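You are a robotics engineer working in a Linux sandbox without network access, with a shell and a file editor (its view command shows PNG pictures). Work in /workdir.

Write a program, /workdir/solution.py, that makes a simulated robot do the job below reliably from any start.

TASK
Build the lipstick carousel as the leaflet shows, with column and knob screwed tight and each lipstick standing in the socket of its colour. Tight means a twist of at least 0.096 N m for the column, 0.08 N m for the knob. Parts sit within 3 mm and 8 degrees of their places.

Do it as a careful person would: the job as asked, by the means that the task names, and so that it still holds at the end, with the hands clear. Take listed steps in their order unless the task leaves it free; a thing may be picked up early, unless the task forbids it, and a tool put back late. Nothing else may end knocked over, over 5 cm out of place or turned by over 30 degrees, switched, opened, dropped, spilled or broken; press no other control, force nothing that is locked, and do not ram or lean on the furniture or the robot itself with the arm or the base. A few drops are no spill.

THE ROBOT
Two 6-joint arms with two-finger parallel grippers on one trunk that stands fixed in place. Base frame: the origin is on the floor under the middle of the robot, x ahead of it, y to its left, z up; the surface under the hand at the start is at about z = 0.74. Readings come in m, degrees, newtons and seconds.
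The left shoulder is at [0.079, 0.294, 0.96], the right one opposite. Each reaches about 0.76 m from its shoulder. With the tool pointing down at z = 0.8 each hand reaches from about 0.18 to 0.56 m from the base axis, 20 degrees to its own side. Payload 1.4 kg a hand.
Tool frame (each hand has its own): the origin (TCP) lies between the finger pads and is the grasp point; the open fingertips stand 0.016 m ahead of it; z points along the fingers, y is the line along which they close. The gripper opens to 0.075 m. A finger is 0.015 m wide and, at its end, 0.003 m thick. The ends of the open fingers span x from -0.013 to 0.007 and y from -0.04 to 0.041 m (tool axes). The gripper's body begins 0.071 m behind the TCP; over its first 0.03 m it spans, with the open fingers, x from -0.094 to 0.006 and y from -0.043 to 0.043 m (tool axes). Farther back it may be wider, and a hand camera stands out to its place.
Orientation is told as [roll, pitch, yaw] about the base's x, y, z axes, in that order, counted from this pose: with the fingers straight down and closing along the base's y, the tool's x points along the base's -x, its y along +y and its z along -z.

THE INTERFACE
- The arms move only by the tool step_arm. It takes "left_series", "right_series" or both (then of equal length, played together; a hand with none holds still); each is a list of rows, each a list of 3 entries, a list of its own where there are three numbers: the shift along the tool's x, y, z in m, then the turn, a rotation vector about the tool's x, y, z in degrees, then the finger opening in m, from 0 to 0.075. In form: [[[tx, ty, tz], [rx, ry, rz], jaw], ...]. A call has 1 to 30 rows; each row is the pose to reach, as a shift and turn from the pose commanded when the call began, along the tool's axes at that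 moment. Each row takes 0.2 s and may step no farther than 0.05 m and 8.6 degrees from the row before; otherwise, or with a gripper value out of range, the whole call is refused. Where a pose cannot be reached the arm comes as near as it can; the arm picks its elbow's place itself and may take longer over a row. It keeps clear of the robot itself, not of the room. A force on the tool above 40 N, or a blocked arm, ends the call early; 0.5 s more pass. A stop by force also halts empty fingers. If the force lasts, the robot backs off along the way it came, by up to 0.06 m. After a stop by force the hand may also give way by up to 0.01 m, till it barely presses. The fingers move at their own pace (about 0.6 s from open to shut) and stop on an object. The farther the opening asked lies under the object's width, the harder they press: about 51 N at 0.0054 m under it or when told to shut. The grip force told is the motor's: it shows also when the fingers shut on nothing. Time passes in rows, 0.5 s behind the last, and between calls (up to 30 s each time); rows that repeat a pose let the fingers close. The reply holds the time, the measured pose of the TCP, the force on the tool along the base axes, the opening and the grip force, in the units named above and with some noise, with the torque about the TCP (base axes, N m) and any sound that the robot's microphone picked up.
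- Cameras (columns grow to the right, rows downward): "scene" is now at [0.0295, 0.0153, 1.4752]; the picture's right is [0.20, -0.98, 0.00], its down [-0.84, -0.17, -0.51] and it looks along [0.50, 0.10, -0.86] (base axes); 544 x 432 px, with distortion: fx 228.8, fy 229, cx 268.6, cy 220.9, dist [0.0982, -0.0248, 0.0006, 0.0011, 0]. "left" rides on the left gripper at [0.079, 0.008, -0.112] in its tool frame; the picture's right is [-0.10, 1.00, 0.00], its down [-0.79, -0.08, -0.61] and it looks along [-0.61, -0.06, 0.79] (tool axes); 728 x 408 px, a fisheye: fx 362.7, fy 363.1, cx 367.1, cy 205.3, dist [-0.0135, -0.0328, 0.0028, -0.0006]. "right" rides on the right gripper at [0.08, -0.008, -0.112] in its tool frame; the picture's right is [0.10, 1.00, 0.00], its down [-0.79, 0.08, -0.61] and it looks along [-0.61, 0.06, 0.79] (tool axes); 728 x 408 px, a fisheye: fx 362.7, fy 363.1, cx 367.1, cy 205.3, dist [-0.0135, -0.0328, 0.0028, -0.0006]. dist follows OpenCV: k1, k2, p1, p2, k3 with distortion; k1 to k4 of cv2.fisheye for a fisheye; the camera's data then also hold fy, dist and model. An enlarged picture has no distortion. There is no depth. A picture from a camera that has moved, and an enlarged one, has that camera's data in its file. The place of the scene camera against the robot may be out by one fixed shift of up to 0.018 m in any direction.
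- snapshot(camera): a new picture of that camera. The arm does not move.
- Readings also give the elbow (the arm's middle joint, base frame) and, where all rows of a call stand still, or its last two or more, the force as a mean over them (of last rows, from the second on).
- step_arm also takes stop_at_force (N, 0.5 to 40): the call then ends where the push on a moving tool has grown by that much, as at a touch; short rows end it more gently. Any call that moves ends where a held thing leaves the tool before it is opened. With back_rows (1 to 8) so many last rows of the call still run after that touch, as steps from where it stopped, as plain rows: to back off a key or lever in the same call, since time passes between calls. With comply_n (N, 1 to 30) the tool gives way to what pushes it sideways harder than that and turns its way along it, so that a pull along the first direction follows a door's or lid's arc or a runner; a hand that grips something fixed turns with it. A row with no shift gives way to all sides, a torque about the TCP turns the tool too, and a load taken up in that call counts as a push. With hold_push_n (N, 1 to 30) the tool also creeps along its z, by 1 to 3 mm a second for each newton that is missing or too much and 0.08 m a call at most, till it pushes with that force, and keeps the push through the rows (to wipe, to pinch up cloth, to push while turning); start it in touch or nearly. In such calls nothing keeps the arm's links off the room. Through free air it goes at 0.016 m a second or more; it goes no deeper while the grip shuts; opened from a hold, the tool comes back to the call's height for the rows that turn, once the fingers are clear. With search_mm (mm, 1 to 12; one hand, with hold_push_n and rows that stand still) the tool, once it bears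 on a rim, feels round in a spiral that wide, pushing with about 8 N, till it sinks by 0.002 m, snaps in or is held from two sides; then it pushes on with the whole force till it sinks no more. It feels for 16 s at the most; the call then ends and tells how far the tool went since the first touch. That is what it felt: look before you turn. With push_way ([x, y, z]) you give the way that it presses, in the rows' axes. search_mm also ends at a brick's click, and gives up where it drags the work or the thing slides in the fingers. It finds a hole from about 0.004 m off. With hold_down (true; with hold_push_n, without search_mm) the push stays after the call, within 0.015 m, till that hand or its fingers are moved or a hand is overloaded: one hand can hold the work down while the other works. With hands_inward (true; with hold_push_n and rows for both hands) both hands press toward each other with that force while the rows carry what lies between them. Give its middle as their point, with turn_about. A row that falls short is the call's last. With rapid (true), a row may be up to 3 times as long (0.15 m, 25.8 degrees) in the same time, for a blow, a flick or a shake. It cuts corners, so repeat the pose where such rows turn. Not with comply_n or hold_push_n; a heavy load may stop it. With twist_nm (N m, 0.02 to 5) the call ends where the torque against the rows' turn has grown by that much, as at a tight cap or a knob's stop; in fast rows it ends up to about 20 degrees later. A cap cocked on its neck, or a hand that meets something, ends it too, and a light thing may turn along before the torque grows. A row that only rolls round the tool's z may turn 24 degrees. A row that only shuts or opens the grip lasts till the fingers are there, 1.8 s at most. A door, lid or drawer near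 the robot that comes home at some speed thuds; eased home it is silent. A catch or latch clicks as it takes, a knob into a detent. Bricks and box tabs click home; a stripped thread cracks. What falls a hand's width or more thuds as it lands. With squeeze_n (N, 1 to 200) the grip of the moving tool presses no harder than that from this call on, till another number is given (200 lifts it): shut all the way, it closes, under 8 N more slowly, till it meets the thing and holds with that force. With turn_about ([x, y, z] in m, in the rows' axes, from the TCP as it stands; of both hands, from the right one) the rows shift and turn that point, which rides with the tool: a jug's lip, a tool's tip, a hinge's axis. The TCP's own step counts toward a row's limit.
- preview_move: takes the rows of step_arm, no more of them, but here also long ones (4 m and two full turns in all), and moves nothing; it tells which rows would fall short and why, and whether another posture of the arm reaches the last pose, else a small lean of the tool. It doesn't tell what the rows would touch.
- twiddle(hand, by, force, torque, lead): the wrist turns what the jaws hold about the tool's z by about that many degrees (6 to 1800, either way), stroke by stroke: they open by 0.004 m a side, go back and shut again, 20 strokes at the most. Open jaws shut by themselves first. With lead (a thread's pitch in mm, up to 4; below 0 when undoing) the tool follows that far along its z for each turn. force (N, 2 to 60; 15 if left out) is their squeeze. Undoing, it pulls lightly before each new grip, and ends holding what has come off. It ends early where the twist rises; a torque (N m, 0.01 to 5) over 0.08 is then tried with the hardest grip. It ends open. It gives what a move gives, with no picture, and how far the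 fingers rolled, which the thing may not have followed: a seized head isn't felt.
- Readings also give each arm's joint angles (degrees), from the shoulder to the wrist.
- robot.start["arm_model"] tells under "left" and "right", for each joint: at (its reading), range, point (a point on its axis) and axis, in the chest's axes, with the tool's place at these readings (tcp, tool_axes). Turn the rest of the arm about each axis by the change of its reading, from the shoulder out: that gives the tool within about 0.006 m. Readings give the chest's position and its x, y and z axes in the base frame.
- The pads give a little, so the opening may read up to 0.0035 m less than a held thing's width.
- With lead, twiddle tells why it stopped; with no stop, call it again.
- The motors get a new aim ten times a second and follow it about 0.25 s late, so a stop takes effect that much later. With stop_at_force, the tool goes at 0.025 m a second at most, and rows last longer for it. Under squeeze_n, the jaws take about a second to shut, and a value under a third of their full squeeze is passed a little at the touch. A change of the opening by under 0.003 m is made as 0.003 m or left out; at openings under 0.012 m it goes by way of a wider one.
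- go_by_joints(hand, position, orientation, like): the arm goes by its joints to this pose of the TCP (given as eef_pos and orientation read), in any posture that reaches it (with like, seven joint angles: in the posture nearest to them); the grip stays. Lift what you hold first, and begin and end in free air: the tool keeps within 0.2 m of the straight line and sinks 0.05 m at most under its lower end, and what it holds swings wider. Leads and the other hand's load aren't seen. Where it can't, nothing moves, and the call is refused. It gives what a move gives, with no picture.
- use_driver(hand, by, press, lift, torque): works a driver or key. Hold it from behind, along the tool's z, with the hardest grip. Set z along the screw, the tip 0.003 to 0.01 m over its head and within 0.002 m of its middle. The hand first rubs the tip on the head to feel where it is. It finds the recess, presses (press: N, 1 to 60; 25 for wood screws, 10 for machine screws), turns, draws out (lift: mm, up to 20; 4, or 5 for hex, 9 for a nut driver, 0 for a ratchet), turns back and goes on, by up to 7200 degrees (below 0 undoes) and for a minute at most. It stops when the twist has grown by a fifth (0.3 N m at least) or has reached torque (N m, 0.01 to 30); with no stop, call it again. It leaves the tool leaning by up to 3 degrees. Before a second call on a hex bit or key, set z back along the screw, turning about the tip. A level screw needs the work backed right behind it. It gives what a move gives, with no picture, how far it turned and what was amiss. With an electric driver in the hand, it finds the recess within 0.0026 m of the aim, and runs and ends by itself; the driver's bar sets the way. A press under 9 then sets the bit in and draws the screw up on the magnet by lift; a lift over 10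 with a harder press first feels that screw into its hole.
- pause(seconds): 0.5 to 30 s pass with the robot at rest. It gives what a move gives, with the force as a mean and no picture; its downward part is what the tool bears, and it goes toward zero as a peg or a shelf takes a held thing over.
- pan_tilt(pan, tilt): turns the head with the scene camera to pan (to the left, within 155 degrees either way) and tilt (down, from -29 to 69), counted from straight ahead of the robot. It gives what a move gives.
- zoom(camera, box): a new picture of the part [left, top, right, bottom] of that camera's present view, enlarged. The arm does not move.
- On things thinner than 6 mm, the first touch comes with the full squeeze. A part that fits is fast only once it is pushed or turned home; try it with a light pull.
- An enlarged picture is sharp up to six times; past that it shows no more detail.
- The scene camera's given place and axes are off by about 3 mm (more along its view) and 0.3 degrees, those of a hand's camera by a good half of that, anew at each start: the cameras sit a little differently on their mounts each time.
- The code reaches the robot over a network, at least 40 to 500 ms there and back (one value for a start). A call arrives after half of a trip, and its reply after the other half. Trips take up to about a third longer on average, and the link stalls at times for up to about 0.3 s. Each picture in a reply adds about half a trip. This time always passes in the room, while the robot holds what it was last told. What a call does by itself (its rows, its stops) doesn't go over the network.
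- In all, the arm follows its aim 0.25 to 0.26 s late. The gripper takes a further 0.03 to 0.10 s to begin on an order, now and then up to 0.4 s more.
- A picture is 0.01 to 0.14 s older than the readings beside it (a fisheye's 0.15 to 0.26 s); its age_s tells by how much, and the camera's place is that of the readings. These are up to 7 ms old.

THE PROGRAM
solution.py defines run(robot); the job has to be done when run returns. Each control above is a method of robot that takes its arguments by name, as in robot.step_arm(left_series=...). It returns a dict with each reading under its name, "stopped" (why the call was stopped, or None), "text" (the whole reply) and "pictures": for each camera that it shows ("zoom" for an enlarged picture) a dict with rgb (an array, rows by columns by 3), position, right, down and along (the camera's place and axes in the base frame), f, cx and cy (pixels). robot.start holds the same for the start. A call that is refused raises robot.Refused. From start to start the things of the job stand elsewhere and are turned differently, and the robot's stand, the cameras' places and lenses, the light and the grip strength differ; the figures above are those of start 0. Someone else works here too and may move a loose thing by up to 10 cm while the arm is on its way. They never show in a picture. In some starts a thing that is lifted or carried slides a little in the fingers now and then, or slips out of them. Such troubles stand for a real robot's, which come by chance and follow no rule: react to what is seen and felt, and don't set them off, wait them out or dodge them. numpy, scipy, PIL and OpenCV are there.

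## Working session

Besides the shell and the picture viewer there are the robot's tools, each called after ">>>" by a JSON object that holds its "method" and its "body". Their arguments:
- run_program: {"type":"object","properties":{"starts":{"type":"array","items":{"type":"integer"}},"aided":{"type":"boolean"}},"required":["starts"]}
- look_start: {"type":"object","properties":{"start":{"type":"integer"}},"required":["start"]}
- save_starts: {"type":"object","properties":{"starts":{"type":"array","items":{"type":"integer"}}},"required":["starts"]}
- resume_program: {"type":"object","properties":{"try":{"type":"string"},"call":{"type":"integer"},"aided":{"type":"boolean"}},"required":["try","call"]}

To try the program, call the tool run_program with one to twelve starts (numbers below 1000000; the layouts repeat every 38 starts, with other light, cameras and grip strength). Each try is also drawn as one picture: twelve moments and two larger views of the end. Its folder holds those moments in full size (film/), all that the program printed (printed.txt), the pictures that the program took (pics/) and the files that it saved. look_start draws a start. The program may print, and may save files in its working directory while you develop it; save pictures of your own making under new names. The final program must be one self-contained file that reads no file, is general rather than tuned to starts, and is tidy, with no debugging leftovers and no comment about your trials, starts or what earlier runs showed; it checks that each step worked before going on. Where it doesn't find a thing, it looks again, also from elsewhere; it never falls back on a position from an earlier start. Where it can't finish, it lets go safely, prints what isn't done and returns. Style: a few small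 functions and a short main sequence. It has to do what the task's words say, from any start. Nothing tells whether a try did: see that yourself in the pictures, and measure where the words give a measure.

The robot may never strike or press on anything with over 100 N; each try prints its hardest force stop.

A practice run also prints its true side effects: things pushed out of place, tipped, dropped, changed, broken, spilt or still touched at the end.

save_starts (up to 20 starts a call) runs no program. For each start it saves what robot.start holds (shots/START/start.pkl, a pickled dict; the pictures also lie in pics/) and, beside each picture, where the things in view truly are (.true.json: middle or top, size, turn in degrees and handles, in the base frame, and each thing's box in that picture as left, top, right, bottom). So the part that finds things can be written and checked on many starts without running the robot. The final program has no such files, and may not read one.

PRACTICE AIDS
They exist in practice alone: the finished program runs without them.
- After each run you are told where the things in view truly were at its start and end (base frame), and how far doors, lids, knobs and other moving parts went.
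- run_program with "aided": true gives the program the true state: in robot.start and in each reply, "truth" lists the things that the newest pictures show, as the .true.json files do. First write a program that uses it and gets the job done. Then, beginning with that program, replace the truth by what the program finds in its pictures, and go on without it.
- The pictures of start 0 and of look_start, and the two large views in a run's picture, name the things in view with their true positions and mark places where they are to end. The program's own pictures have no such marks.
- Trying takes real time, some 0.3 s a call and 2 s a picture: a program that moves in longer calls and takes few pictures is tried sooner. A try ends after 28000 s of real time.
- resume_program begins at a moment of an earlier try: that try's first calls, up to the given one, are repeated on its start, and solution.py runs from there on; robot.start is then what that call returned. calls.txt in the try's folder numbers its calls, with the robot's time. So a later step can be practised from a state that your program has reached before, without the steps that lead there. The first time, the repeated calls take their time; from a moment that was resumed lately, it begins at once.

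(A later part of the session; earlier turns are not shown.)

```bash
cd /workdir; cat src/60_bench.py; cat src/65_search.py
```

```text
# ---------------------------------------------------------------- the work place

LOW_SPACE = (Shape().box((-235, -560, -200), (300, 560, 95)), HERE)
UNKNOWN_LEAFLET = (Shape().box((0, -400, -300), (300, 400, 0)), shift(0.115) @ SLOPE)


class Bench:
    """The robot at its table, and what it knows of the things there."""

    def __init__(self, robot):
        self.robot, self.arms = robot, [Arm(robot, "left"), Arm(robot, "right")]
        self.leaflet, self.views, self.sockets = UNKNOWN_LEAFLET, [], {}
        self.parts = [Part(kind) for kind in [DIVIDER] * 4 + LIPSTICKS + [LOWER_TIER, UPPER_TIER, COLUMN, KNOB, RING]]
        self.parts.append(Part(FOOT, "built", HERE))
        self.stand_at(HERE)

    def part(self, kind):
        return next(part for part in self.parts if part.kind is kind)

    def parts_that_are(self, *states):
        return [part for part in self.parts if part.state in states]

    def other(self, arm):
        return self.arms[arm is self.arms[0]]

    def things(self, *but):
        """All that stands still and that an arm has to keep clear of."""
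        parts = [(part.kind.shape, part.pose) for part in self.parts_that_are("loose", "built") if part not in but]
        return [(BOARD, HERE), (ROOM, HERE), (STAND, self.base), self.leaflet, *parts]

    def hiders(self, *but):
        """All that may hide something in a view, where the arms are masked."""
        held = [(arm.part.kind.shape, arm.held) for arm in self.arms if arm.part not in (None, *but)]
        return self.things(*but) + held

    def stand_at(self, base):
        self.base = base
        for arm in self.arms:
            arm.shoulder = base @ SHOULDERS[arm.side]
        for arm in self.arms:
            self.other(arm).fellow = arm.body(arm.home, gripper_balls(OPEN))

    def scene_view(self, reply):
        """The scene camera's view in a reply, placed as it is told, with the robot masked out."""
        picture = reply["pictures"]["scene"]
        view = View(picture, self.base @ camera_place(picture), colour_cast(picture))
        for arm in self.arms:
            view.mask(arm.outlines(), 3)
        view.mask([carry(self.base, grid([-0.08, 0.175], np.linspace(-0.43, 0.43, 5), [0.86]))], 0)
        return view

    def find_own_place(self):
        """Finds the board with the scene camera, then with each hand's camera."""
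        board = find_board(self.scene_view(self.robot.start))
        for arm in self.arms:
            arm.follow([arm.q, HOME])
        for pan in (0, 30, -15):
            if board is None:
                self.arms[0].follow([self.arms[0].q, HOME + [pan * DEG, 0, 0, 0, 0, 0]])
                if "head pan, tilt" in self.robot.start:
                    self.robot.pan_tilt(pan=pan, tilt=55)
                board = find_board(self.scene_view(self.robot.snapshot(camera="scene")))
        if board is None:
            raise Trouble("the board is not to be seen")
        self.stand_at(inv(frame(Z, board[:3, 3], board[:3, 0])))
        for arm in self.arms:
            arm.calibration = Calibration(arm.shoulder)
        offsets = []
        for arm in self.arms:
            self.calibrate(arm)
            offsets.append((arm.tool - arm.shoulder @ arm.read)[:3, 3])
        self.stand_at(pose(at=0.8 * np.mean(offsets, 0)) @ self.base)

    def calibrate(self, arm):
        """Learns where an arm truly is from two looks at the foot that agree."""
        seen = []
        for _ in range(6):
            seen.append(self.look_at([0, -0.04, 0], [arm], 0.33, self.views[-2:]).located)
            if seen[-2:] == [True, True]:
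                return
            if seen[-2:] == [True, False]:
                arm.calibration = Calibration(arm.shoulder)
        raise Trouble(f"the {arm.side} camera does not find the board")

    def route(self, arm, tool):
        """A clear way to a pose, high if it can be, or None."""
        other = self.other(arm)
        things = self.things() + [other.body(other.tool, other.balls())]
        for shunned, margin in (([LOW_SPACE], 22 * MM), ([], 22 * MM), ([], 12 * MM), ([], 5 * MM)):
            route = arm.route(tool, things, shunned, margin) if arm.reach(tool[None]) > -1 * DEG else None
            if route is not None:
                return route
        return None

    def go(self, arm, tool):
        route = self.route(arm, tool)
        if route is None:
            raise Trouble(f"there is no clear way for the {arm.side} arm")
        arm.follow(route)

    def park(self, arm):
        """Brings an empty hand to its place of rest."""
        if not arm.part:
            if np.abs(arm.q - HOME).max() > 8 * DEG:
                self.go(arm, arm.home)
            arm.opening = OPEN

    def travel(self, arm, tool):
        """Like go; for more than a short way the other arm makes room first."""
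        if arm.miss(tool) > 20 * MM:
            self.park(self.other(arm))
        self.go(arm, tool)

    def look(self, arm):
        """A view of a hand's camera, placed by the board if that is in it.

        Loose parts that it should show and does not are lost.
        """
        view = arm.picture()
        view.mask(self.other(arm).outlines(), 2)
        view.arm, view.located = arm, arm.locate(view, self.hiders()[2:])
        self.views = self.views[-23:] + [view]
        for part in [] if self.parts_that_are("lost") else self.parts_that_are("loose"):
            if part.alarms < 3 and view.pixel_size(part.middle) < 1.1 * MM and is_gone(part, view, self.hiders(part)):
                part.state, part.alarms = "lost", part.alarms + 1
        return view

    def outlooks(self, arm, target, distance, busy=()):
        """Poses of the tool that point its camera at a place from about this distance and that are
        clear of busy things too, the ways from the place to the camera, and the merits of the poses."""
        around, steep, farther = grid(np.arange(24) * 15 * DEG, np.arange(10, 66, 9) * DEG, [1, 1.2, 1.45]).T
        tools = pose(at=target) @ spin(Z, around) @ DOWN @ spin(Y, 26 * DEG - steep)
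        tools = tools @ pose(at=np.outer(-distance * farther, spin(Y, -26 * DEG)[:3, 2]) - arm.mount[:3, 3])
        good = arm.reach(tools) > 2 * DEG
        good[good] = arm.room(tools[good], [*self.things(), LOW_SPACE, *busy], arm.balls()) > 25 * MM
        tools = tools[good]
        merits = 4 * (1 - farther[good]) - norm((arm.joints(tools) - arm.q) * STRIDES, axis=1)
        return tools, unit(carry(tools, arm.mount[:3, 3]) - target), merits

    def look_at(self, target, arms=None, distance=0.27, earlier=()):
        """Takes a look at a place from a new side, with the one of the arms that suits best."""
        options = []
        for arm in arms or self.arms:
            tools, ways, merits = self.outlooks(arm, target, distance)
            sight = clearance(target + ways[:, None] * np.linspace(0.05, 0.2, 12)[:, None], self.things()).min(1)
            merits += 10 * sight - np.abs(np.arccos(ways[:, 2]) - 28 * DEG)
            for view in earlier:
                merits -= np.exp(-(norm(ways - unit(view.place[:3, 3] - target), axis=1) / 0.4) ** 2)
            options += [(merit, arm, tool) for merit, tool in zip(merits, tools)]
        if not options:
            raise Trouble("there is no outlook on that place")
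        _, arm, tool = max(options, key=lambda option: option[0])
        self.travel(arm, tool)
        return self.look(arm)

    def watch(self, arm, sink):
        """A list with the other arm's view from the side of what an arm holds, if there is one to be had.

        The other arm leaves room for the first to sink so far and to draw back.
        """
        other, low = self.other(arm), shift(z=-sink) @ arm.tool
        busy = [arm.body(tool, arm.balls(), 60 * MM) for tool in (arm.tool, low, low @ BACK)]
        tools, ways, merits = self.outlooks(other, arm.held[:3, 3], 0.28, busy)
        points = carry(arm.held, arm.part.kind.inside[:25])
        hiders = [*self.things(), (Shape().of_balls(gripper_balls(arm.width)), arm.tool)]
        shown = np.array([in_sight(eye, points, hiders).mean() for eye in carry(tools, other.mount[:3, 3])])
        merits += np.log(shown + 0.05) + 2 * np.abs(ways @ arm.tool[:3, 1])
        for tool in tools[np.argsort(-merits)[:2]]:
            route = self.route(other, tool)
            if route is not None:
                other.follow(route)
                return [self.look(other)]
        return []
# ---------------------------------------------------------------- keeping track of the parts

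TABLE_SPACE = np.array([(-0.23, -0.54, TABLE), (0.33, 0.54, 0.076)])
SURVEY = np.array([(-0.12, 0), (-0.12, 0.18), (-0.12, 0.36), (0.12, 0.36), (0.12, 0.18)])


def survey(bench, scatter):
    """Looks over the whole table, and finds the leaflet."""
    bench.views = []
    for arm, side in zip(bench.arms[::-1], (-1, 1)):
        for x, y in SURVEY + RANDOM.uniform(-scatter, scatter, SURVEY.shape):
            with contextlib.suppress(Trouble):
                bench.look_at([x if abs(y) > 0.1 else side * x, side * y, 0], [arm], 0.29 + scatter / 2)
    leaflet = find_leaflet(bench.views) if bench.leaflet is UNKNOWN_LEAFLET else None
    if leaflet is not None:
        bench.leaflet = LEAFLET, leaflet


def space_round(place, reach):
    return np.clip(place + np.outer([-1, 1], [reach, reach, 1]), TABLE_SPACE[0], TABLE_SPACE[1] + 0.11 * Z)


def best_fit(bench, part, hull):
    """Where the recent views show a part best. It is sought first where it was, in its seat and in the rack."""
    kind, hiders = part.kind, bench.things()
    slots = [shift(x * MM, y * MM) for x, y in RACK if kind is DIVIDER]
    slots = [T for T in slots if clearance(carry(T, [[0, 0, 0.04]]), hiders) > 5 * MM]
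    usual = [(T, True, [(kind.shape, U) for U in slots if U is not T], 0) for T in slots]
    if part.pose is not None:
        seat = seat_for(bench, part).nearest(part.pose)
        usual[:0] = [(T, flat, [], 0.7) for T, flat in ((part.pose, part.flat), (seat, False))
                     if norm((T - part.pose)[:2, 3]) < 50 * MM]
    for T, flat, neighbours, least in usual:
        fit = fit_part(kind, [(lean, flat) for lean in T @ kind.leans], bench.views, hiders + neighbours)
        if fit and fit.sure and fit.share > least:
            return fit
    return find_part(kind, hull, bench.views, hiders)


def search(bench, space, bold=False):
    """Finds lost parts in a space from the recent views, with closer looks at those in doubt.

    A bold search in the end makes do with a likely place.
    """
    hull = Hull(bench.views, *space, bench.things())
    for looks in (0, 3):
        for part in bench.parts_that_are("lost"):
            fit = best_fit(bench, part, hull)
            for _ in range(looks):
                if fit and not fit.sure and (fit.share > 0.2 or fit.colour > 0.5):
                    middle = (fit.pose @ part.kind.middle)[:3, 3]
                    bench.look_at(middle, None, 0.22, best_views(bench.views, part.kind, fit.pose))
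                    near = Hull(bench.views, *space_round(middle, 0.04 + part.kind.size), bench.things())
                    fit = best_fit(bench, part, near)
            if fit and (fit.sure or fit.likely and bold and looks):
                for other in bench.parts_that_are("loose"):
                    if room_for(part.kind.skin, fit.pose, [(other.kind.shape, other.pose)]) < -3 * MM:
                        other.state = "lost"
                part.state, part.pose, part.flat, part.new = "loose", fit.pose, fit.flat, True
                hull.clear([(part.kind.shape, part.pose)])


def search_round(bench, part):
    """Looks for a part round where it was last, and sees to the parts that it may have moved there."""
    bench.views, place = [], part.middle * [1, 1, 0]
    for _ in range(3):
        bench.look_at(place, None, 0.3, bench.views)
    search(bench, space_round(place, 0.13 + part.kind.size))
    for other in bench.parts_that_are("loose") if part.state == "loose" else ():
        if other is not part and norm(other.middle - part.middle) < 0.04 + part.kind.size + other.kind.size:
            with contextlib.suppress(Trouble):
                see_part(bench, other, best_views(bench.views, other.kind, other.pose), 1.5 * MM)


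def find_lost(bench):
    """Looks for the lost parts: first round where they were last, then all over the table."""
    sought = []
    for part in bench.parts * 2:
        if part.state == "lost" and part.pose is not None and part not in sought:
            sought.append(part)
            search_round(bench, part)
    for bold in (False, True):
        if bench.parts_that_are("lost"):
            survey(bench, bold * 50 * MM)
            search(bench, TABLE_SPACE, bold)
    for part in bench.parts_that_are("lost"):
        part.state, part.misses = "missing", part.misses + 1


def see_part(bench, part, views, doubt, least=0.42):
    """Corrects a loose part's pose by views. Returns the share of its edges that they bear out.

    One view alone is not trusted to find a part that has moved, unless that lies flat.
    """
    if not views:
        return 0
    kind, hiders, slop = part.kind, bench.hiders(part), slop_for(views)
    near, far = (kind.doubt(part.pose, move, part.flat) for move in (doubt, 7 * MM))
    fit = max((Fit(kind.shape, T, near, views, hiders, 4 * MM, slop=slop) for T in part.pose @ kind.leans),
              key=lambda fit: fit.merit)
    if fit.share < (0.6 if part.flat else 0.45) and (part.flat or len(views) > 1):
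        fit = track(kind, fit.pose, near, far, views, hiders)
    if fit.share < least:
        part.state = "lost"
        raise Trouble(f"the {kind.name} is not where it should be")
    part.state, part.pose = "loose", fit.pose
    return fit.share


def see_grip(bench, arm, views):
    """Corrects the grip by views of the held part, which may have turned and slid in the fingers."""
    tool, held = arm.tool, arm.held
    to_part = repivot((held - tool)[:3, 3])
    near, far = (to_part @ spread([stiff, turn, stiff], [move, move / 8, move], tool[:3, :3]) @ to_part.T
                 for stiff, turn, move in ((0.7 * DEG, 1.5 * DEG, 0.8 * MM), (0.3 * DEG, 8 * DEG, 4 * MM)))
    enough, gain = (0.95, 0.04) if len(views) > 1 else (0.5, 0.15)
    fit = track(arm.part.kind, held, near + spread(0, 0.4 * MM), far, views, bench.things(), enough, gain)
    arm.grip = inv(fit.pose) @ tool


def top_plate(bench):
    plates = [part for part in bench.parts_that_are("built") if part.kind in (FOOT, LOWER_TIER, UPPER_TIER)]
    return max(plates, key=lambda part: part.middle[2])


def carousel_hangs(bench, views, height):
    """Whether views show the carousel lifted by this height, as on a part that has caught its thread."""
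    plate = top_plate(bench)
    stands, hangs = (Fit(plate.kind.shape, shift(z=up) @ plate.pose, spread(1 * DEG, 3 * MM), views, slop=0.35 * MM)
                     for up in (0, height - 2 * MM))
    return hangs.share > max(1.6 * stands.share, 0.2)


def follow_carousel(bench, views):
    """Corrects the built parts by views: the foot may slide, and the tiers may turn."""
    plate = top_plate(bench)
    kind, hiders = plate.kind, bench.hiders(plate)
    near, far = (spread([0.15 * DEG, 0.15 * DEG, 2 * DEG], [move, move, height])
                 for move, height in ((1.5 * MM, 0.8 * MM), (8 * MM, 0.1 * MM)))
    fit = track(kind, plate.pose, near, far, views, hiders, 0.65, 0.1)
    for turned in fit.pose @ kind.twins[3::6] if fit.share < 0.75 else ():
        other = Fit(kind.shape, turned, near, views, hiders, 4 * MM, slop=slop_for(views))
        if other.merit > fit.merit + 10 + 0.05 * fit.total:
            fit = other
    if fit.share < 0.25 and fit.total > 150 * len(views):
        raise Trouble("the carousel is not where it should be")
    if fit.share < 0.35 or fit.count < 45:
        return False
    change = frame(Z, [*fit.pose[:2, 3], plate.pose[2, 3]], fit.pose[:3, 0]) @ inv(plate.pose)
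    level, slide = plate.pose[2, 3], pose(at=(change @ plate.pose - plate.pose)[:3, 3])
    for part in bench.parts_that_are("built"):
        part.pose = (change if part.pose[2, 3] >= level else slide) @ part.pose
    return True


def read_collars(bench):
    """Finds out from the colours of the collars which socket each lipstick belongs in."""
    tier, views, match = bench.part(UPPER_TIER), [], np.zeros((5, 5))
    for _ in range(5):
        view = bench.look_at(tier.middle, None, 0.2, views)
        views.append(view)
        if follow_carousel(bench, [view]):
            for socket, collar in enumerate(carry(tier.pose, COLLARS.reshape(-1, 3)).reshape(COLLARS.shape)):
                shown = view.shows(collar) & in_sight(view.place[:3, 3], collar + 1 * MM * Z, bench.things(tier))
                pixels = view.project(collar)[shown]
                match[socket] += [view.pick(view.likeness(kind.colour), pixels).sum() / len(collar)
                                  for kind in LIPSTICKS]
        sockets = linear_sum_assignment(-np.log(match.T + 0.01))[1]
        plain = (match.argmax(1)[sockets] == range(5)) & (match[sockets, range(5)] > 0.3)
        if len(views) > 1 and plain.sum() >= 4:
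            bench.sockets = dict(zip(LIPSTICKS, SOCKETS[sockets] * MM))
            return
    raise Trouble("the colours of the collars are not plain")
```

```bash
cd /workdir; cat src/70_handling.py; cat src/80_main.py
```

```text
# ---------------------------------------------------------------- taking, putting and screwing

SQUEEZE = 40
FIRM = 0.15


def pinch(arm, squeeze):
    """Shuts the fingers, and checks that they have stopped at the width expected."""
    arm.jaws(0, squeeze_n=squeeze)
    if not -min(3.5 * MM, 0.7 * arm.span) < arm.width - arm.span < 3 * MM:
        raise Trouble("the fingers did not find the part")


def lift(bench, arm):
    """Lifts what the hand has just pinched, well clear of the post; a divider is first righted in its slot."""
    held = arm.held
    if arm.part.kind is DIVIDER and held[2, 2] > np.cos(10 * DEG):
        held = frame(Z, carry(held, 5 * MM * Z), held[:3, 0]) @ shift(z=-5 * MM)
    on_post = norm((held - bench.part(FOOT).pose)[:2, 3]) < 15 * MM and held[2, 3] < 0.12
    tool, lifted = held @ arm.grip, shift(z=LIFT * (2 if on_post else 1)) @ held @ arm.grip
    arm.drive([*between(arm.tool, tool, 2 * MM, 2 * DEG), *between(tool, lifted, 8 * MM)])


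def take(bench, part, move, deeper=0.0):
    """Looks at a part from close by, pinches it and lifts it; the other hand lets go of it if it has it."""
    arm, grip, part.pose = move.arm, move.grip["tool"], move.start
    arm.span, arm.opening = move.grip["width"], move.grip["width"] + SPARE
    bench.travel(arm, part.pose @ grip @ BACK)
    see_part(bench, part, [bench.look(arm)], 1.5 * MM)
    if arm.miss(part.pose @ grip @ BACK) > 9 * MM or bench.parts_that_are("lost"):
        raise Trouble("things have moved")
    part.state, grip = "lost", grip @ shift(z=deeper)
    arm.move(part.pose @ grip @ shift(z=-22 * MM), 10 * MM)
    arm.move(part.pose @ grip, 6 * MM, touch=deeper > 0)
    if not deeper and arm.miss(part.pose @ grip) > 1.2 * MM:
        arm.move(part.pose @ grip)
    pinch(arm, SQUEEZE)
    off = gap(HERE, inv(part.pose @ grip) @ arm.tool)
    arm.part, arm.grip, part.state = part, grip @ pose(off[:3] * Y, off[3:] * (X + Z)), "held"
    if bench.other(arm).part:
        let_go(bench.other(arm))
    lift(bench, arm)


def touch_down(arm, tool, drops):
    """Lowers the tool step by step from a pose till it falls behind. Returns how far it has sunk."""
    for drop in drops:
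        arm.drive([shift(z=-drop) @ tool], touch=True)
        sunk = (tool - arm.tool)[2, 3]
        if sunk < drop - 2.2 * MM:
            break
    return sunk


def feel_in(arm, mouth, depth, ways):
    """Dabs the held part on and round the mouth of its seat, given as a pose of the tool, till it
    slips in. ways are the two level directions in which to try.

    A shallow seat is told from its rim by first touching down beside it.
    """
    beside = pose(at=6.5 * MM * unit(np.cross(Z, (mouth - arm.shoulder)[:3, 3])) * (depth < 7 * MM)) @ mouth
    for height in (11, 7.5, 4):
        arm.move(shift(z=height * MM) @ beside, 6 * MM)
    rim = touch_down(arm, beside, np.arange(1.5, 9, 1.5) * MM) if depth < 7 * MM else 0
    row = np.arange(-10, 1)
    stir = 1.8 * MM * np.sin(2 * np.pi * row[:, None] / [5, 7])
    sunk = rim + np.interp(row, [-10, -8, 0], [-4.5, -1, 3]) * MM
    for aside in np.vstack([[0, 0], 1.5 * MM * circle(5)[[0, 2, 4, 1, 3], :2], 3 * MM * circle(3)[:, :2]]):
        lifted = shift(z=3 * MM) @ arm.tool
        arm.drive([lifted, *pose(at=(aside + stir) @ ways - np.outer(sunk, Z)) @ mouth], rest=0, touch=True)
        drops = rim + np.arange(4.5 * MM, min(depth + 3.5 * MM, 8 * MM), 3 * MM)
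        if touch_down(arm, pose(at=aside @ ways) @ mouth, drops) > rim + min(0.55 * depth, 5 * MM):
            off = (arm.tool - mouth)[:3, 3] @ ways.T @ ways - rim * Z
            arm.grip = inv(pose(at=-off) @ arm.held) @ arm.tool
            return True
    return False


def slip_in(arm, goal, depth):
    """Starts a round part into its seat from straight above."""
    return feel_in(arm, shift(z=depth) @ goal @ arm.grip, depth, np.array([X, Y]))


def tip_in(arm, goal, depth):
    """Sets one corner of the held divider into its slot, draws it to the slot's end and rights it."""
    def tipped(end, inward, sunk, angle, aside=0.0):
        corner = shift(end * (25 - inward) * MM, aside, depth - sunk * MM)
        return goal @ corner @ spin(Y, end * angle * DEG) @ shift(-end * 25 * MM) @ arm.grip

    ends = np.array([-1, 1])
    end = ends[np.argmax(np.minimum(arm.reach(tipped(ends, 5, 0, 10)), 3 * DEG) + ends * arm.grip[0, 3] / 10)]
    if not feel_in(arm, tipped(end, 5, 0, 10), depth, np.array([goal[:3, 1], 0 * Y])):
        return False
    row = np.arange(-21, 1)
    inward, angle = np.interp(row, [-21, -17, -4, 0], [5, -3, -3, 0]), np.interp(row, [-16, -4], [10, 0])
    arm.drive(tipped(end, inward, 6, angle, 1.2 * MM * np.sin(2 * np.pi * row / 5)), rest=0, touch=True)
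    return touch_down(arm, tipped(end, 0, 0, 0), [6 * MM, 8.5 * MM]) > 5.5 * MM


def let_go(arm):
    """Lets a part come to rest between the barely opened fingers, then draws the hand back."""
    width, arm.part = arm.width + 1 * MM, None
    arm.jaws(width + 3 * MM, rest=5)
    arm.jaws(width + SPARE)
    arm.move(arm.tool @ BACK, 10 * MM)


def enter(bench, arm, seat, goal):
    """Lines the held part up over a seat and starts it in. Returns the place, and the arms that look on."""
    def above():
        return shift(z=seat.rise) @ goal @ arm.grip

    for attempt in range(6):
        if arm.miss(above()) > 4 * MM:
            bench.travel(arm, above())
        views = bench.watch(arm, seat.rise) + [bench.look(arm)]
        if attempt and arm.part.kind in TIGHT and carousel_hangs(bench, views, seat.rise):
            return goal, [view.arm for view in views]
        follow_carousel(bench, views)
        see_grip(bench, arm, views)
        goal, lost = seat.nearest(goal), bench.parts_that_are("lost")
        find_lost(bench)
        if lost or attempt % 2:
            bench.park(bench.other(arm))
            views = views[-1:]
        if lost or arm.miss(above()) > 5 * MM:
            goal = best_place(bench, arm, seat, goal)
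            if goal is None:
                break
        if not lost and arm.miss(above()) < 9 * MM:
            if not seat.depth:
                arm.move(shift(z=8 * MM) @ goal @ arm.grip, 6 * MM)
            if not seat.depth or (tip_in if arm.part.kind is DIVIDER else slip_in)(arm, goal, seat.depth):
                return goal, [view.arm for view in views]
            arm.move(above(), 6 * MM)
    raise Trouble(f"the {arm.part.kind.name} does not go in")


def put(bench, arm, seat, goal):
    """Brings the held part into a seat, lets go of it and sees where it has come to rest."""
    part = arm.part
    goal, lookers = enter(bench, arm, seat, goal)
    arm.move(goal @ arm.grip, 4 * MM, touch=True)
    part.state, part.pose, part.flat = "loose", goal, not seat.depth
    let_go(arm)
    views = [bench.look(looker) for looker in lookers]
    if seat.depth and len(views) == 1:
        views.append(bench.look_at(part.middle, None, 0.22, views))
    follow_carousel(bench, views)
    part.pose = seat.nearest(goal)
    if see_part(bench, part, views, 0.7 * MM, 0) < 0.6:
        part.pose = seat.nearest(goal)
        see_part(bench, part, views + [bench.look_at(part.middle, None, 0.22, views)], 0.7 * MM)


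def set_down(bench, arm):
    """Puts a held divider back in the rack, or else the held part on a free spot, from as low as can be."""
    part, arm.span = arm.part, arm.width + 1 * MM
    if room_for(part.kind.skin, arm.held, bench.things()) < 10 * MM:
        lift(bench, arm)
    if part.kind is DIVIDER:
        rack = free_slots(bench, part, GROUND, shift(*np.transpose(RACK) * MM), 12 * MM)
        goal = best_place(bench, arm, rack)
        with contextlib.suppress(Trouble):
            if goal is not None:
                return put(bench, arm, rack, goal)
    spots = np.concatenate([part.kind.alike(T) for T in stations(bench, part)])
    for drop in (0, 4, 10, 20, 40) if arm.holds() else ():
        goal = best_place(bench, arm, Seat(GROUND, shift(z=drop * MM) @ spots))
        if goal is not None:
            return put(bench, arm, Seat(GROUND, part.kind.alike(goal)), goal)
    raise Trouble(f"the {part.kind.name} has not been set down")


def turn(arm, way, squeeze, press):
    """Pinches at the first of these poses, turns through them pressing down, and goes back open.

    Returns the twist that the part put up at the end.
    """
    arm.settle(way[0], 1.5 * MM)
    pinch(arm, squeeze)
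    sunk = np.minimum(np.arange(1, len(way) + 1) * 1.5 * MM, press)
    arm.drive(shift(z=-sunk) @ way, rest=0, touch=True)
    loaded = arm.twist
    arm.jaws(arm.span + SPARE)
    twist = loaded - arm.twist
    arm.drive(way[::-1])
    return twist


def wind_down(arm, part, way, rows):
    """Turns a part by so many rows of a way, with a grip that slips at the thread's end."""
    while rows > 0:
        steps = min(len(way) - 1, max(int(rows), 4))
        turn(arm, part.pose @ way[:steps + 1], 15, 2 * MM)
        sunk = min(PITCH * steps / ROWS_A_TURN, part.pose[2, 3] - TIGHT[part.kind])
        part.pose, rows = shift(z=-sunk) @ part.pose, rows - steps


def screw(bench, part):
    """Turns a part down its thread, then firmly till it is tight."""
    arm, arm.span, way = best_stroke(bench, part)
    arm.opening = arm.span + SPARE
    bench.travel(arm, part.pose @ way[0] @ BACK)
    follow_carousel(bench, [bench.look(arm)])
    rows = ROWS_A_TURN * (part.pose[2, 3] - TIGHT[part.kind]) / PITCH
    for squeeze in (40, 40, 45, 50, 55):
        wind_down(arm, part, way, rows + ROWS_A_TURN / 6)
        twist, rows = turn(arm, part.pose @ between(way[0], way[2], 1, 1.5 * DEG), squeeze, 4 * MM), ROWS_A_TURN / 4
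        if twist > FIRM:
            break
    arm.move(arm.tool @ BACK, 10 * MM)
    views = [bench.look(arm)]
    follow_carousel(bench, views)
    doubt = spread(0.3 * DEG, [0.5 * MM, 0.5 * MM, 3 * MM])
    fit = Fit(part.kind.shape, part.pose, doubt, views, bench.things(part), slop=0.25 * MM)
    proud = fit.pose[2, 3] - TIGHT[part.kind]
    if twist < FIRM or proud > 3 * MM:
        part.pose = shift(z=max(proud, 0)) @ part.pose
        raise Trouble(f"the {part.kind.name} is not tight")
# ---------------------------------------------------------------- the job

def bring(bench, part, move, seat=None):
    """Carries out a move to a seat, or else to a station. Returns whether there was a move."""
    if move:
        take(bench, part, move)
        put(bench, move.arm, seat or Seat(GROUND, part.kind.alike(move.goal)), move.goal)
    return bool(move)


def hand_over(bench, divider, seat):
    """Brings a fallen divider into a seat by way of both hands. Returns whether there was a way."""
    first, second = best_handover(bench, divider, seat) or (None, None)
    if first:
        giver = first.arm
        take(bench, divider, first, 4 * MM)
        bench.travel(giver, first.goal @ giver.grip)
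        see_grip(bench, giver, [bench.look(giver)])
        divider.flat = False
        bring(bench, divider, second._replace(start=giver.held @ inv(first.goal) @ second.start), seat)
    return bool(first)


def advance(bench, part):
    """Brings a part into its seat, or to a station for a new grip. Returns whether there was a way."""
    seat, grips = seat_for(bench, part), takeable(bench, part)
    move = best_move(bench, part, seat, grips)
    if part.kind is DIVIDER:
        return bring(bench, part, move, seat) or hand_over(bench, part, seat)
    detour = (not move or move.merit < -DETOUR - 0.5) and best_detour(bench, part, seat, grips)
    if detour and (not move or detour.merit > move.merit):
        return bring(bench, part, detour)
    return bring(bench, part, move, seat)


def move_aside(bench, part):
    """Brings a part to a station from which it can get to its seat. Returns whether there was a way."""
    if part.kind is DIVIDER:
        return False
    return bring(bench, part, best_detour(bench, part, seat_for(bench, part), takeable(bench, part)))


def make_room(bench, parts):
    """Moves newly found parts aside, other than these, that would be in the carousel's way."""
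    for part in bench.parts:
        if part.new and part.state == "loose" and part not in parts and part.kind not in (RING, LOWER_TIER, DIVIDER):
            if in_the_way(bench, part):
                move_aside(bench, part)
            part.new = False


def unseated(bench, parts):
    """Those of the parts that are not in their seats; the others count as built in from now on."""
    for part in parts:
        if part.state == "loose" and seat_for(bench, part).has(part):
            place = seat_for(bench, part).nearest(part.pose)
            part.state, part.pose = "built", frame(Z, place[:3, 3], part.pose[:3, 0])
    return [part for part in parts if part.state != "built"]


def build_in(bench, *parts):
    """Brings parts into their seats, in any order; a part that hinders them is moved aside."""
    for _ in range(7 * len(parts)):
        find_lost(bench)
        make_room(bench, parts)
        left = unseated(bench, parts)
        loose = [part for part in left if part.state == "loose"]
        if not left:
            return
        hinder = [other for other in bench.parts_that_are("loose")
                  if any(0 < norm(other.middle - part.middle) < part.kind.size + other.kind.size for part in loose)]
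        if not any(advance(bench, part) for part in loose) and not any(move_aside(bench, part) for part in hinder):
            break
    raise Trouble(f"the {left[0].kind.name} is {'out of reach' if loose else 'not to be found'}")


def check(bench, *parts):
    """Looks at the carousel from all round, and puts back those of the parts that have left their seats."""
    views = []
    for _ in range(3):
        views.append(bench.look_at(np.mean([part.middle for part in parts], 0), None, 0.25, views))
    follow_carousel(bench, views)
    for part in parts:
        if part.state == "built":
            with contextlib.suppress(Trouble):
                see_part(bench, part, views, 0.7 * MM, 0.5)
            unseated(bench, [part])
    build_in(bench, *parts)


def free_hands(bench):
    """Empties both hands; a part that has left the fingers is lost."""
    for arm in bench.arms:
        if arm.part:
            arm.part.state, arm.part.pose, arm.part.flat = "held" if arm.holds() else "lost", arm.held, False
        if arm.opening == 0 and not (arm.part and arm.holds()):
            let_go(arm)
    for arm in bench.arms:
        if arm.part:
            set_down(bench, arm)


def insist(bench, step, *parts):
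    """Does a step; after trouble it frees the hands, finds what is lost and tries again."""
    for attempts_left in range(7 + 2 * len(parts), -1, -1):
        try:
            free_hands(bench)
            find_lost(bench)
            return step(bench, *parts)
        except (Trouble, ValueError, bench.robot.Refused):
            if not attempts_left:
                raise
            for part in bench.parts_that_are("missing"):
                part.state = "lost" if part in parts and part.misses < 4 else "missing"


def steps_for(bench):
    """The leaflet's steps in their order."""
    ring, lower, upper, column, knob = map(bench.part, (RING, LOWER_TIER, UPPER_TIER, COLUMN, KNOB))
    dividers, lipsticks = bench.parts[:4], list(map(bench.part, LIPSTICKS))
    return [(build_in, ring), (build_in, lower), (build_in, *dividers), (check, *dividers),
            (build_in, column), (screw, column), (build_in, upper), (build_in, knob), (screw, knob),
            (read_collars,), (build_in, *lipsticks), (check, *lipsticks)]


def run(robot):
    """Works through the leaflet, and ends with both hands empty and clear."""
    bench = Bench(robot)
    steps = steps_for(bench)
    try:
        bench.find_own_place()
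        while steps:
            insist(bench, *steps[0])
            steps.pop(0)
    except (Trouble, ValueError, robot.Refused) as trouble:
        left = [f"{step.__name__.replace('_', ' ')} {part.kind.name}"
                for step, *parts in steps if step in (build_in, screw) for part in parts
                if step is screw or part.state != "built"]
        print(f"Stopped because {trouble}. Not done: {', '.join(left) or 'the last check'}.")
    with contextlib.suppress(Trouble):
        free_hands(bench)
    for arm in bench.arms:
        with contextlib.suppress(Trouble):
            bench.park(arm)
```

```bash
cd /workdir; cat src/45_kinematics.py; cat src/50_arm.py; cat src/40_gripper.py
```

```text
# ---------------------------------------------------------------- the arm's geometry

DOWN = spin(Y, np.pi)
SHOULDERS = {"left": shift(0.06, 0.3, 0.96), "right": shift(0.06, -0.3, 0.96)}
AXES = [Z, Y, Y, Y, X, Z]
LINKS = np.array([(0, 0, 0), (20, 0, 0), (0, 0, 264), (245, 0, 60), (0, 0, -74), (0, 0, 0)]) * MM
WRIST = np.array([-44, 0, -166.3]) * MM
LIMITS = np.array([(-120, 120), (-85, 112), (-66, 81), (-170, -9), (-72, 72), (-110, 110)]) * DEG
# Balls that fill the arm: the link, the place in it and the radius.
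ARM_BALLS = np.array([(1, 0, 0, z, 42) for z in (110, 160, 210)] + [(2, 0, 0, 0, 52), (2, 20, 0, 55, 48)]
                     + [(2, x, 0, 60, 36) for x in (70, 115, 160, 205)]
                     + [(3, 0, 0, 0, 42), (3, 35, 0, -35, 36), (3, 45, 0, -74, 38)])


def link_frames(q):
    """The frames of the six links and of the tool, told from the shoulder."""
    frames = [np.eye(4)]
    for joint, (axis, link) in enumerate(zip(AXES, LINKS)):
        frames.append(frames[-1] @ pose(np.multiply.outer(q[..., joint], axis), link))
    return frames[1:] + [frames[-1] @ DOWN @ pose(at=-WRIST)]


def joints_for(T):
    """The joint angles for tool poses told from the shoulder."""
    x, y, z = np.moveaxis(carry(T, WRIST), -1, 0)
    pan = np.arctan2(y, x)
    R = spin(Z, -pan) @ T @ DOWN
    pitch = np.arctan2(R[..., 0, 2], R[..., 2, 2])
    lean = -np.arcsin(np.clip(R[..., 1, 2], -1, 1))
    roll = np.arctan2(R[..., 1, 0], R[..., 1, 1])
    out = np.hypot(x, y) - LINKS[1, 0] - LINKS[4, 2] * np.sin(pitch)
    up = z - LINKS[4, 2] * np.cos(pitch)
    upper, fore = norm(LINKS[2]), norm(LINKS[3])
    bend = np.arccos(np.clip((out ** 2 + up ** 2 - upper ** 2 - fore ** 2) / (2 * upper * fore), -1, 1))
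    shoulder = np.arctan2(out, up) - np.arctan2(fore * np.sin(bend), upper + fore * np.cos(bend))
    elbow = bend - np.arctan2(LINKS[3, 0], LINKS[3, 2])
    return np.stack([pan, shoulder, elbow, pitch - shoulder - elbow, lean, roll], -1)


def joint_room(q):
    """How far the joint that is nearest to its limit is from it; below 0 beyond it."""
    return np.minimum(q - LIMITS[:, 0], LIMITS[:, 1] - q).min(-1)


def arm_centres(q):
    """Where the middles of the arm's balls are, told from the shoulder."""
    frames = link_frames(q)
    return np.stack([carry(frames[ball[0]], ball[1:4] * MM) for ball in ARM_BALLS], -2)


class Calibration:
    """A Kalman filter that learns where a tool truly is for given readings of the motors.

    Its state: six joint offsets, the sag of three joints, the first joint's play, and twists of
    the shoulder, of the tool and of a small rest that changes as the arm moves on.
    """

    DOUBT = np.r_[np.r_[[1.0] * 3, [2.5] * 3, [0.6] * 3, 0.03, [0.4] * 3] * DEG, [12 * MM] * 3,
                  [0.08 * DEG] * 3, 1 * MM, 1 * MM, 3 * MM, [0.09 * DEG] * 3, [0.55 * MM] * 3]
    PLAY = 0.1 * DEG

    def __init__(self, shoulder):
        self.shoulder, self.state, self.doubt = shoulder, np.zeros(28), np.diag(self.DOUBT ** 2)
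        self.play = 0.0

    def tool(self, q, state=None):
        state = self.state if state is None else state
        offsets, sag, play, base, tool, rest = np.split(state, [6, 9, 10, 16, 22], -1)
        out = np.stack([norm(T[..., :2, 3], axis=-1) for T in link_frames(q)], -1)
        q = q + offsets
        q[..., 1:4] += sag * (out[..., 6:] - out[..., 1:4]) / 0.3
        q[..., 0] -= (self.PLAY + play[..., 0]) * self.play
        T = nudge(self.shoulder, base) @ link_frames(q)[-1] @ pose(tool[..., :3], tool[..., 3:])
        return nudge(T, rest)

    def reading_for(self, T, rounds=6):
        """The poses, told from the shoulder, that the motors read when the tool is truly at T."""
        reading = inv(self.shoulder) @ T
        for _ in range(rounds):
            q = joints_for(reading)
            reading = link_frames(q)[-1] @ inv(self.tool(q)) @ T
        return reading

    def slope(self, q):
        return gap(self.tool(q), self.tool(q, self.state + 1e-5 * np.eye(28))).T / 1e-5

    def tool_doubt(self, q):
        slope = self.slope(q)
        return slope @ self.doubt @ slope.T

    def moved(self, way):
        """Takes note that the joints went through these angles."""
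        steps = np.diff(way, axis=0)
        for turn in steps[:, 0]:
            self.play = np.clip(self.play + turn / self.PLAY, -1, 1)
        kept = np.r_[np.ones(22), np.full(6, np.exp(-0.05 - norm(steps, axis=1).sum() / 0.8))]
        self.doubt = np.outer(kept, kept) * self.doubt + np.diag((1 - kept ** 2) * self.DOUBT ** 2)
        self.state = kept * self.state

    def learn(self, q, seen, info):
        """Takes in a pose of the tool that a picture gave, with what it tells about each twist."""
        before = self.state
        for _ in range(3):
            slope = self.slope(q)
            gain = self.doubt @ slope.T @ np.linalg.solve(info @ slope @ self.doubt @ slope.T + np.eye(6), info)
            self.state = before + gain @ (gap(self.tool(q), seen) + slope @ (self.state - before))
        self.doubt = self.doubt - gain @ slope @ self.doubt
        self.doubt = (self.doubt + self.doubt.T) / 2
# ---------------------------------------------------------------- moving an arm

HOME = np.array([0, -25, 22, -17, 0, 0]) * DEG
STRIDES = np.array([0.4, 0.4, 0.35, 0.25, 0.2, 0.12])
MOST_LAG = np.r_[[1.2 * DEG] * 3, [14 * MM] * 3]


def camera_place(picture):
    axes = np.column_stack([picture[key] for key in ("right", "down", "along")])
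    return pose(Rotation.from_matrix(axes).as_rotvec(), picture["position"])


class Arm:
    """One arm with its gripper and camera. Poses given to it are true ones, in the board's frame."""

    def __init__(self, robot, side):
        self.robot, self.side, self.read = robot, side, None
        self.calibration, self.shoulder = Calibration(SHOULDERS[side]), SHOULDERS[side]
        self.take_in(robot.start)
        self.aim, self.lag, self.opening = self.read, np.zeros(6), OPEN
        self.part, self.grip, self.span, self.fellow = None, None, OPEN, None
        picture = robot.start["pictures"][side]
        self.mount = true_mount([picture], inv(SHOULDERS[side] @ self.read) @ camera_place(picture))
        self.cast = colour_cast(picture)

    def take_in(self, reply, way=()):
        """Keeps the readings of a reply. way holds the poses that the motors were led through."""
        read = pose(at=reply[self.side + "_eef_pos"])
        read[:3, :3] = Rotation.from_euler("xyz", reply[self.side + "_orientation"], degrees=True).as_matrix()
        read = inv(SHOULDERS[self.side]) @ read @ DOWN
        q = joints_for(read)
        if self.read is not None:
            passed = [p for p in map(joints_for, way) if abs(p[0] - q[0]) > 0.3 * DEG]
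            self.calibration.moved([self.q, *passed, q])
        self.read, self.q = read, q
        self.width, self.twist = reply[self.side + "_gripper_width"], reply[self.side + "_torque"][2]

    @property
    def tool(self):
        return self.calibration.tool(self.q)

    @property
    def held(self):
        """The pose of the part in the fingers."""
        return self.tool @ inv(self.grip)

    @property
    def home(self):
        return self.shoulder @ link_frames(HOME)[-1]

    def joints(self, tools):
        return joints_for(inv(self.shoulder) @ tools)

    def drive(self, tools, rest=1, touch=False):
        """Leads the tool through poses, one in each row.

        It aims off by as much as the motors lagged behind after the last move without touch.
        """
        aims = nudge(self.calibration.reading_for(np.array([*tools, *[tools[-1]] * rest])), self.lag)
        while len(aims):
            aims = np.concatenate([between(a, b, 45 * MM, 8 * DEG) for a, b in zip([self.aim, *aims], aims)])
            batch = np.array_split(aims, -(-len(aims) // 30))[0]
            self.play(batch)
            aims = aims[len(batch):]
        if not touch:
            self.lag = np.clip(gap(self.read, self.aim), -MOST_LAG, MOST_LAG)
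            self.aim = nudge(self.read, self.lag)

    def play(self, aims):
        """One call with a row for each aim. Where the arm falls short, its aim is where it got to."""
        rows = [[twist[3:].tolist(), (twist[:3] / DEG).tolist(), float(self.opening)]
                for twist in gap(HERE, inv(self.aim) @ aims)]
        reply = self.robot.step_arm(**{self.side + "_series": rows})
        self.take_in(reply, () if reply["stopped"] else nudge(aims, -self.lag))
        if reply["stopped"]:
            self.aim = self.read
            raise Trouble(f"the {self.side} arm was {reply['stopped']}")
        self.aim = nudge(self.read, self.lag) if "out of reach" in reply["text"] else aims[-1]
        if self.part and not self.holds():
            raise Trouble(f"the {self.part.kind.name} has left the fingers")

    def move(self, tool, step=15 * MM, touch=False):
        """Moves the tool along a straight line."""
        self.drive(between(self.tool, tool, step), touch=touch)

    def miss(self, tool):
        """How far the tool is from a pose, turns counted at a finger's length."""
        off = gap(self.tool, tool)
        return max(norm(off[3:]), 0.06 * norm(off[:3]))

    def settle(self, tool, within, step=8 * MM):
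        """Moves the tool through free air, again if need be, till it is at this pose."""
        for _ in range(3):
            if self.miss(tool) > within:
                self.move(tool, step)
        if self.miss(tool) > within + 3 * MM:
            raise Trouble(f"the {self.side} hand does not get to its place")

    def jaws(self, opening, rest=2, **options):
        self.opening = float(np.clip(opening, 0, OPEN))
        rows = [[[0, 0, 0], [0, 0, 0], self.opening]] * (1 + rest)
        self.take_in(self.robot.step_arm(**{self.side + "_series": rows}, **options))

    def holds(self):
        """Whether the fingers are shut on something."""
        return self.opening == 0 and self.width > 0.9 * MM

    def balls(self):
        """The gripper as it is now with what it holds, in the tool's frame."""
        balls = gripper_balls(max(self.width, self.opening))
        if self.part:
            skin = self.part.kind.skin.copy()
            skin[:, :3] = carry(inv(self.grip), skin[:, :3])
            balls = np.vstack([balls, skin])
        return balls

    def all_balls(self, tool, hand):
        """The balls of the links and of a hand, in the board's frame, with the tool at a pose."""
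        centres = np.vstack([carry(self.shoulder, arm_centres(self.joints(tool))), carry(tool, hand[:, :3])])
        return np.column_stack([centres, np.r_[ARM_BALLS[:, 4] * MM, hand[:, 3]]])

    def body(self, tool, hand, links=20 * MM):
        """The whole arm as a thing, with the margin that the robot keeps between its arms."""
        balls = self.all_balls(tool, hand)
        balls[:, 3] += np.where(np.arange(len(balls)) < len(ARM_BALLS), links, 20 * MM)
        return Shape().of_balls(balls), HERE

    def outlines(self):
        """Sets of points whose convex hulls cover the arm as it stands."""
        balls, ways = self.all_balls(self.tool, gripper_balls(self.width)), unit(grid(*[[-1, 0, 1]] * 3))
        return ([carry(self.tool, points) for points in gripper_outlines(self.width)]
                + [ball[:3] + 1.15 * ball[3] * ways for ball in balls if ball[3] > 16 * MM])

    def room(self, tools, things, balls, most=30 * MM):
        """How far arm and balls stay clear of things, and of the other arm's place of rest, at each pose."""
        things = [*things, self.fellow]
        centres, radii = carry(self.shoulder, arm_centres(self.joints(tools))), ARM_BALLS[:, 4] * MM
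        links = (clearance(centres, things, most + radii) - radii).min(-1)
        camera = carry(tools, self.mount[:3, 3] - 10 * MM * Z)[..., None, :]
        itself = (norm(centres[..., :7, :] - camera, axis=-1) - radii[:7]).min(-1) - 28 * MM
        return np.minimum(np.minimum(links, itself), room_for(balls, tools, things, most))

    def reach(self, tools):
        """How far the joints, true and as read, are from their limits with the tool at each pose."""
        room = joint_room(self.joints(tools))
        near = room > 0
        if near.any():
            readings = self.calibration.reading_for(tools[near], 2)
            room[near] = np.minimum(room[near], joint_room(joints_for(readings)) + 4 * DEG)
        return room

    def route(self, tool, things, shunned, margin):
        """Joint angles between which the arm can go straight to a pose, or None.

        It keeps a margin to things, and out of the shunned ones but for a steep way in or out.
        """
        tools, balls = np.array([self.tool, tool]), self.balls()
        ends, outward = self.joints(tools), np.array([[0.03], [0.07], [0.12]])
        exits = self.joints(np.concatenate([*(shift(z=outward) @ tools), *(tools @ shift(z=-outward))]))

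        def room(q):
            return np.array([self.room(self.shoulder @ link_frames(q)[-1], some, balls) for some in (things, shunned)])

        def free(q):
            away = np.maximum(cdist(q * STRIDES, ends * STRIDES) - 0.02, 0)
            need = room_at_ends[:, None] - 1.5 * MM + np.multiply.outer([4 * margin, 0.3], away)
            return (room(q) >= np.minimum(need.min(2), [[margin], [0]])).all(0)

        room_at_ends = room(ends)
        for scatter in (0.04, 0.08, 0.15, 0.25):
            mixed = ends[0] + np.outer(RANDOM.uniform(0, 1, 70), ends[1] - ends[0])
            mixed[:20] = np.repeat(ends, 10, 0)
            lifted = nudge(link_frames(mixed)[-1], RANDOM.normal(0, scatter / 2, (70, 6)) * [4, 4, 4, 0.6, 0.6, 1])
            nodes = np.clip(np.vstack([exits, joints_for(shift(z=scatter) @ lifted)]), LIMITS[:, 0], LIMITS[:, 1])
            nodes = np.vstack([ends, nodes[free(nodes)]])
            cost, known = cdist(nodes * STRIDES, nodes * STRIDES) + 0.02, set()
            for _ in range(60):
                path = shortest_way(cost)
                if not path:
                    break
                for a, b in set(zip(path, path[1:])) - known:
                    if not free(np.linspace(nodes[a], nodes[b], int(2 + cost[a, b] / 0.01))).all():
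                        cost[a, b] = cost[b, a] = np.inf
                        break
                    known.add((a, b))
                else:
                    return nodes[path]
        return None

    def follow(self, route):
        """Goes from one set of joint angles to the next, slowing down at each."""
        way = []
        for a, b in zip(route, route[1:]):
            count = int(2 + max(norm((b - a) * STRIDES) / 0.03, np.abs(b - a).max() / (5.5 * DEG)))
            share = np.arange(1, count + 1) / count
            way += list(a + np.outer(share - np.sin(2 * np.pi * share) / 12, b - a))
        self.drive(self.shoulder @ link_frames(np.array(way))[-1], rest=2)

    def picture(self):
        """A view from the hand's camera once the arm has come to rest, placed as the motors tell."""
        for _ in range(8):
            before = self.tool
            self.take_in(self.robot.pause(seconds=0.5))
            if self.miss(before) < 0.5 * MM:
                break
        picture = self.robot.snapshot(camera=self.side)["pictures"][self.side]
        return hand_view(picture, self.tool, self.mount, self.width, self.cast)

    def locate(self, view, hiders):
        """Learns from the board in a view of its own camera where the tool truly is."""
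        to_camera = repivot((view.place - self.tool)[:3, 3])
        info = locate_camera(view, 1.5 * to_camera @ self.calibration.tool_doubt(self.q) @ to_camera.T, hiders)
        if info is not None:
            self.calibration.learn(self.q, view.place @ inv(self.mount), 4 * to_camera.T @ info @ to_camera)
        view.place = self.tool @ self.mount
        return info is not None
# ---------------------------------------------------------------- the gripper's shape

OPEN = 75 * MM
# A finger in slices, in millimetres: the tool's z, its x from and to, and its thickness.
FINGER = np.array([(16, -6, 6, 2.7), (-12, -31, 6, 7.5), (-43, -58, 6, 20.5), (-60, -94, 6, 26), (-80, -94, 6, 29)])


def gripper_outlines(opening):
    """Sets of points in the tool's frame whose convex hulls cover the gripper."""
    outlines = [grid([-94, -40, 8], np.linspace(-45, 45, 7), [-64, -95]) * MM]
    for side in (-1, 1):
        rings = [grid([low, high], [0, thick], [z]) * MM for z, low, high, thick in FINGER]
        rings = [(ring + opening / 2 * Y) * [1, side, 1] for ring in rings]
        outlines += [np.vstack([a, (a + b) / 2, b]) for a, b in zip(rings, rings[1:])]
    return outlines


def gripper_balls(opening):
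    """Balls that fill the gripper and its camera, in the tool's frame."""
    balls = []
    for z in (14.5, 9, 3, -4, -12, -21, -31, -42, -54, -66):
        low, high, thick = (np.interp(-z, -FINGER[:, 0], column) for column in FINGER.T[1:])
        for x in np.linspace(low + thick / 2, high - thick / 2, int(2 + (high - low - thick) / (4 + thick / 2))):
            balls += [(x, side * (opening / MM + thick) / 2, z, thick / 2) for side in (-1, 1)]
    wide = max(43, opening / MM / 2 + 30) - 14
    balls += [(x, y, -81, 15) for x, y in grid(np.linspace(-81, -6, 5), np.linspace(-wide, wide, 5))]
    balls += [(x, side * (opening / MM / 2 + 14), z, 8) for x, z in ((-72, -57), (-86, -63)) for side in (-1, 1)]
    balls += [(-44, 0, z, 33) for z in (-110, -135, -165)]
    balls += [(x, 0, -126, 18) for x in (0, 22, 44, 66)] + [(87, 0, -123, 25)]
    return np.array(balls) * MM


def gripper_corners(opening):
    """The few of those balls that stand out farthest."""
    balls, ways = gripper_balls(opening), unit(grid([-1, -0.3, 0.3, 1], [-0.3, 0.3], [0.3, 1]))
    return balls[np.unique((balls[:, :3] @ ways.T + balls[:, 3:]).argmax(0))]


def hand_view(picture, tool, mount, opening, cast):
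    """The view of a hand's camera, with the gripper masked out."""
    view = View(picture, tool @ mount, cast)
    view.mask([carry(tool, points) for points in gripper_outlines(opening)], int(2 + picture["f"] / 150), 1)
    view.fence = np.r_[tool[:3, 0], tool[:3, 0] @ tool[:3, 3] + 7 * MM]
    return view


def true_mount(pictures, mount):
    """The camera's place on the gripper, corrected by the outline of the wide open fingers."""
    outline = Shape()
    for side in (-1, 1):
        for start, end, out in (((6, 40.4, 13), (6, 44.4, -9), Y), ((6, 46.7, -16), (6, 58.8, -45), Y),
                                ((-9, 37.2, 12), (-50, 39.65, -34), -Y), ((4, 37.7, 16), (-4, 37.6, 16), -Y)):
            outline.line(np.multiply(start, (1, side, 1)), np.multiply(end, (1, side, 1)), side * out, "dark")
    views = [View(picture, mount) for picture in pictures]
    fit = Fit(outline, np.eye(4), spread(0.17 * DEG, 2 * MM), views, reach=4 * MM)
    return inv(fit.pose) @ mount if fit.share > 0.5 else mount
```

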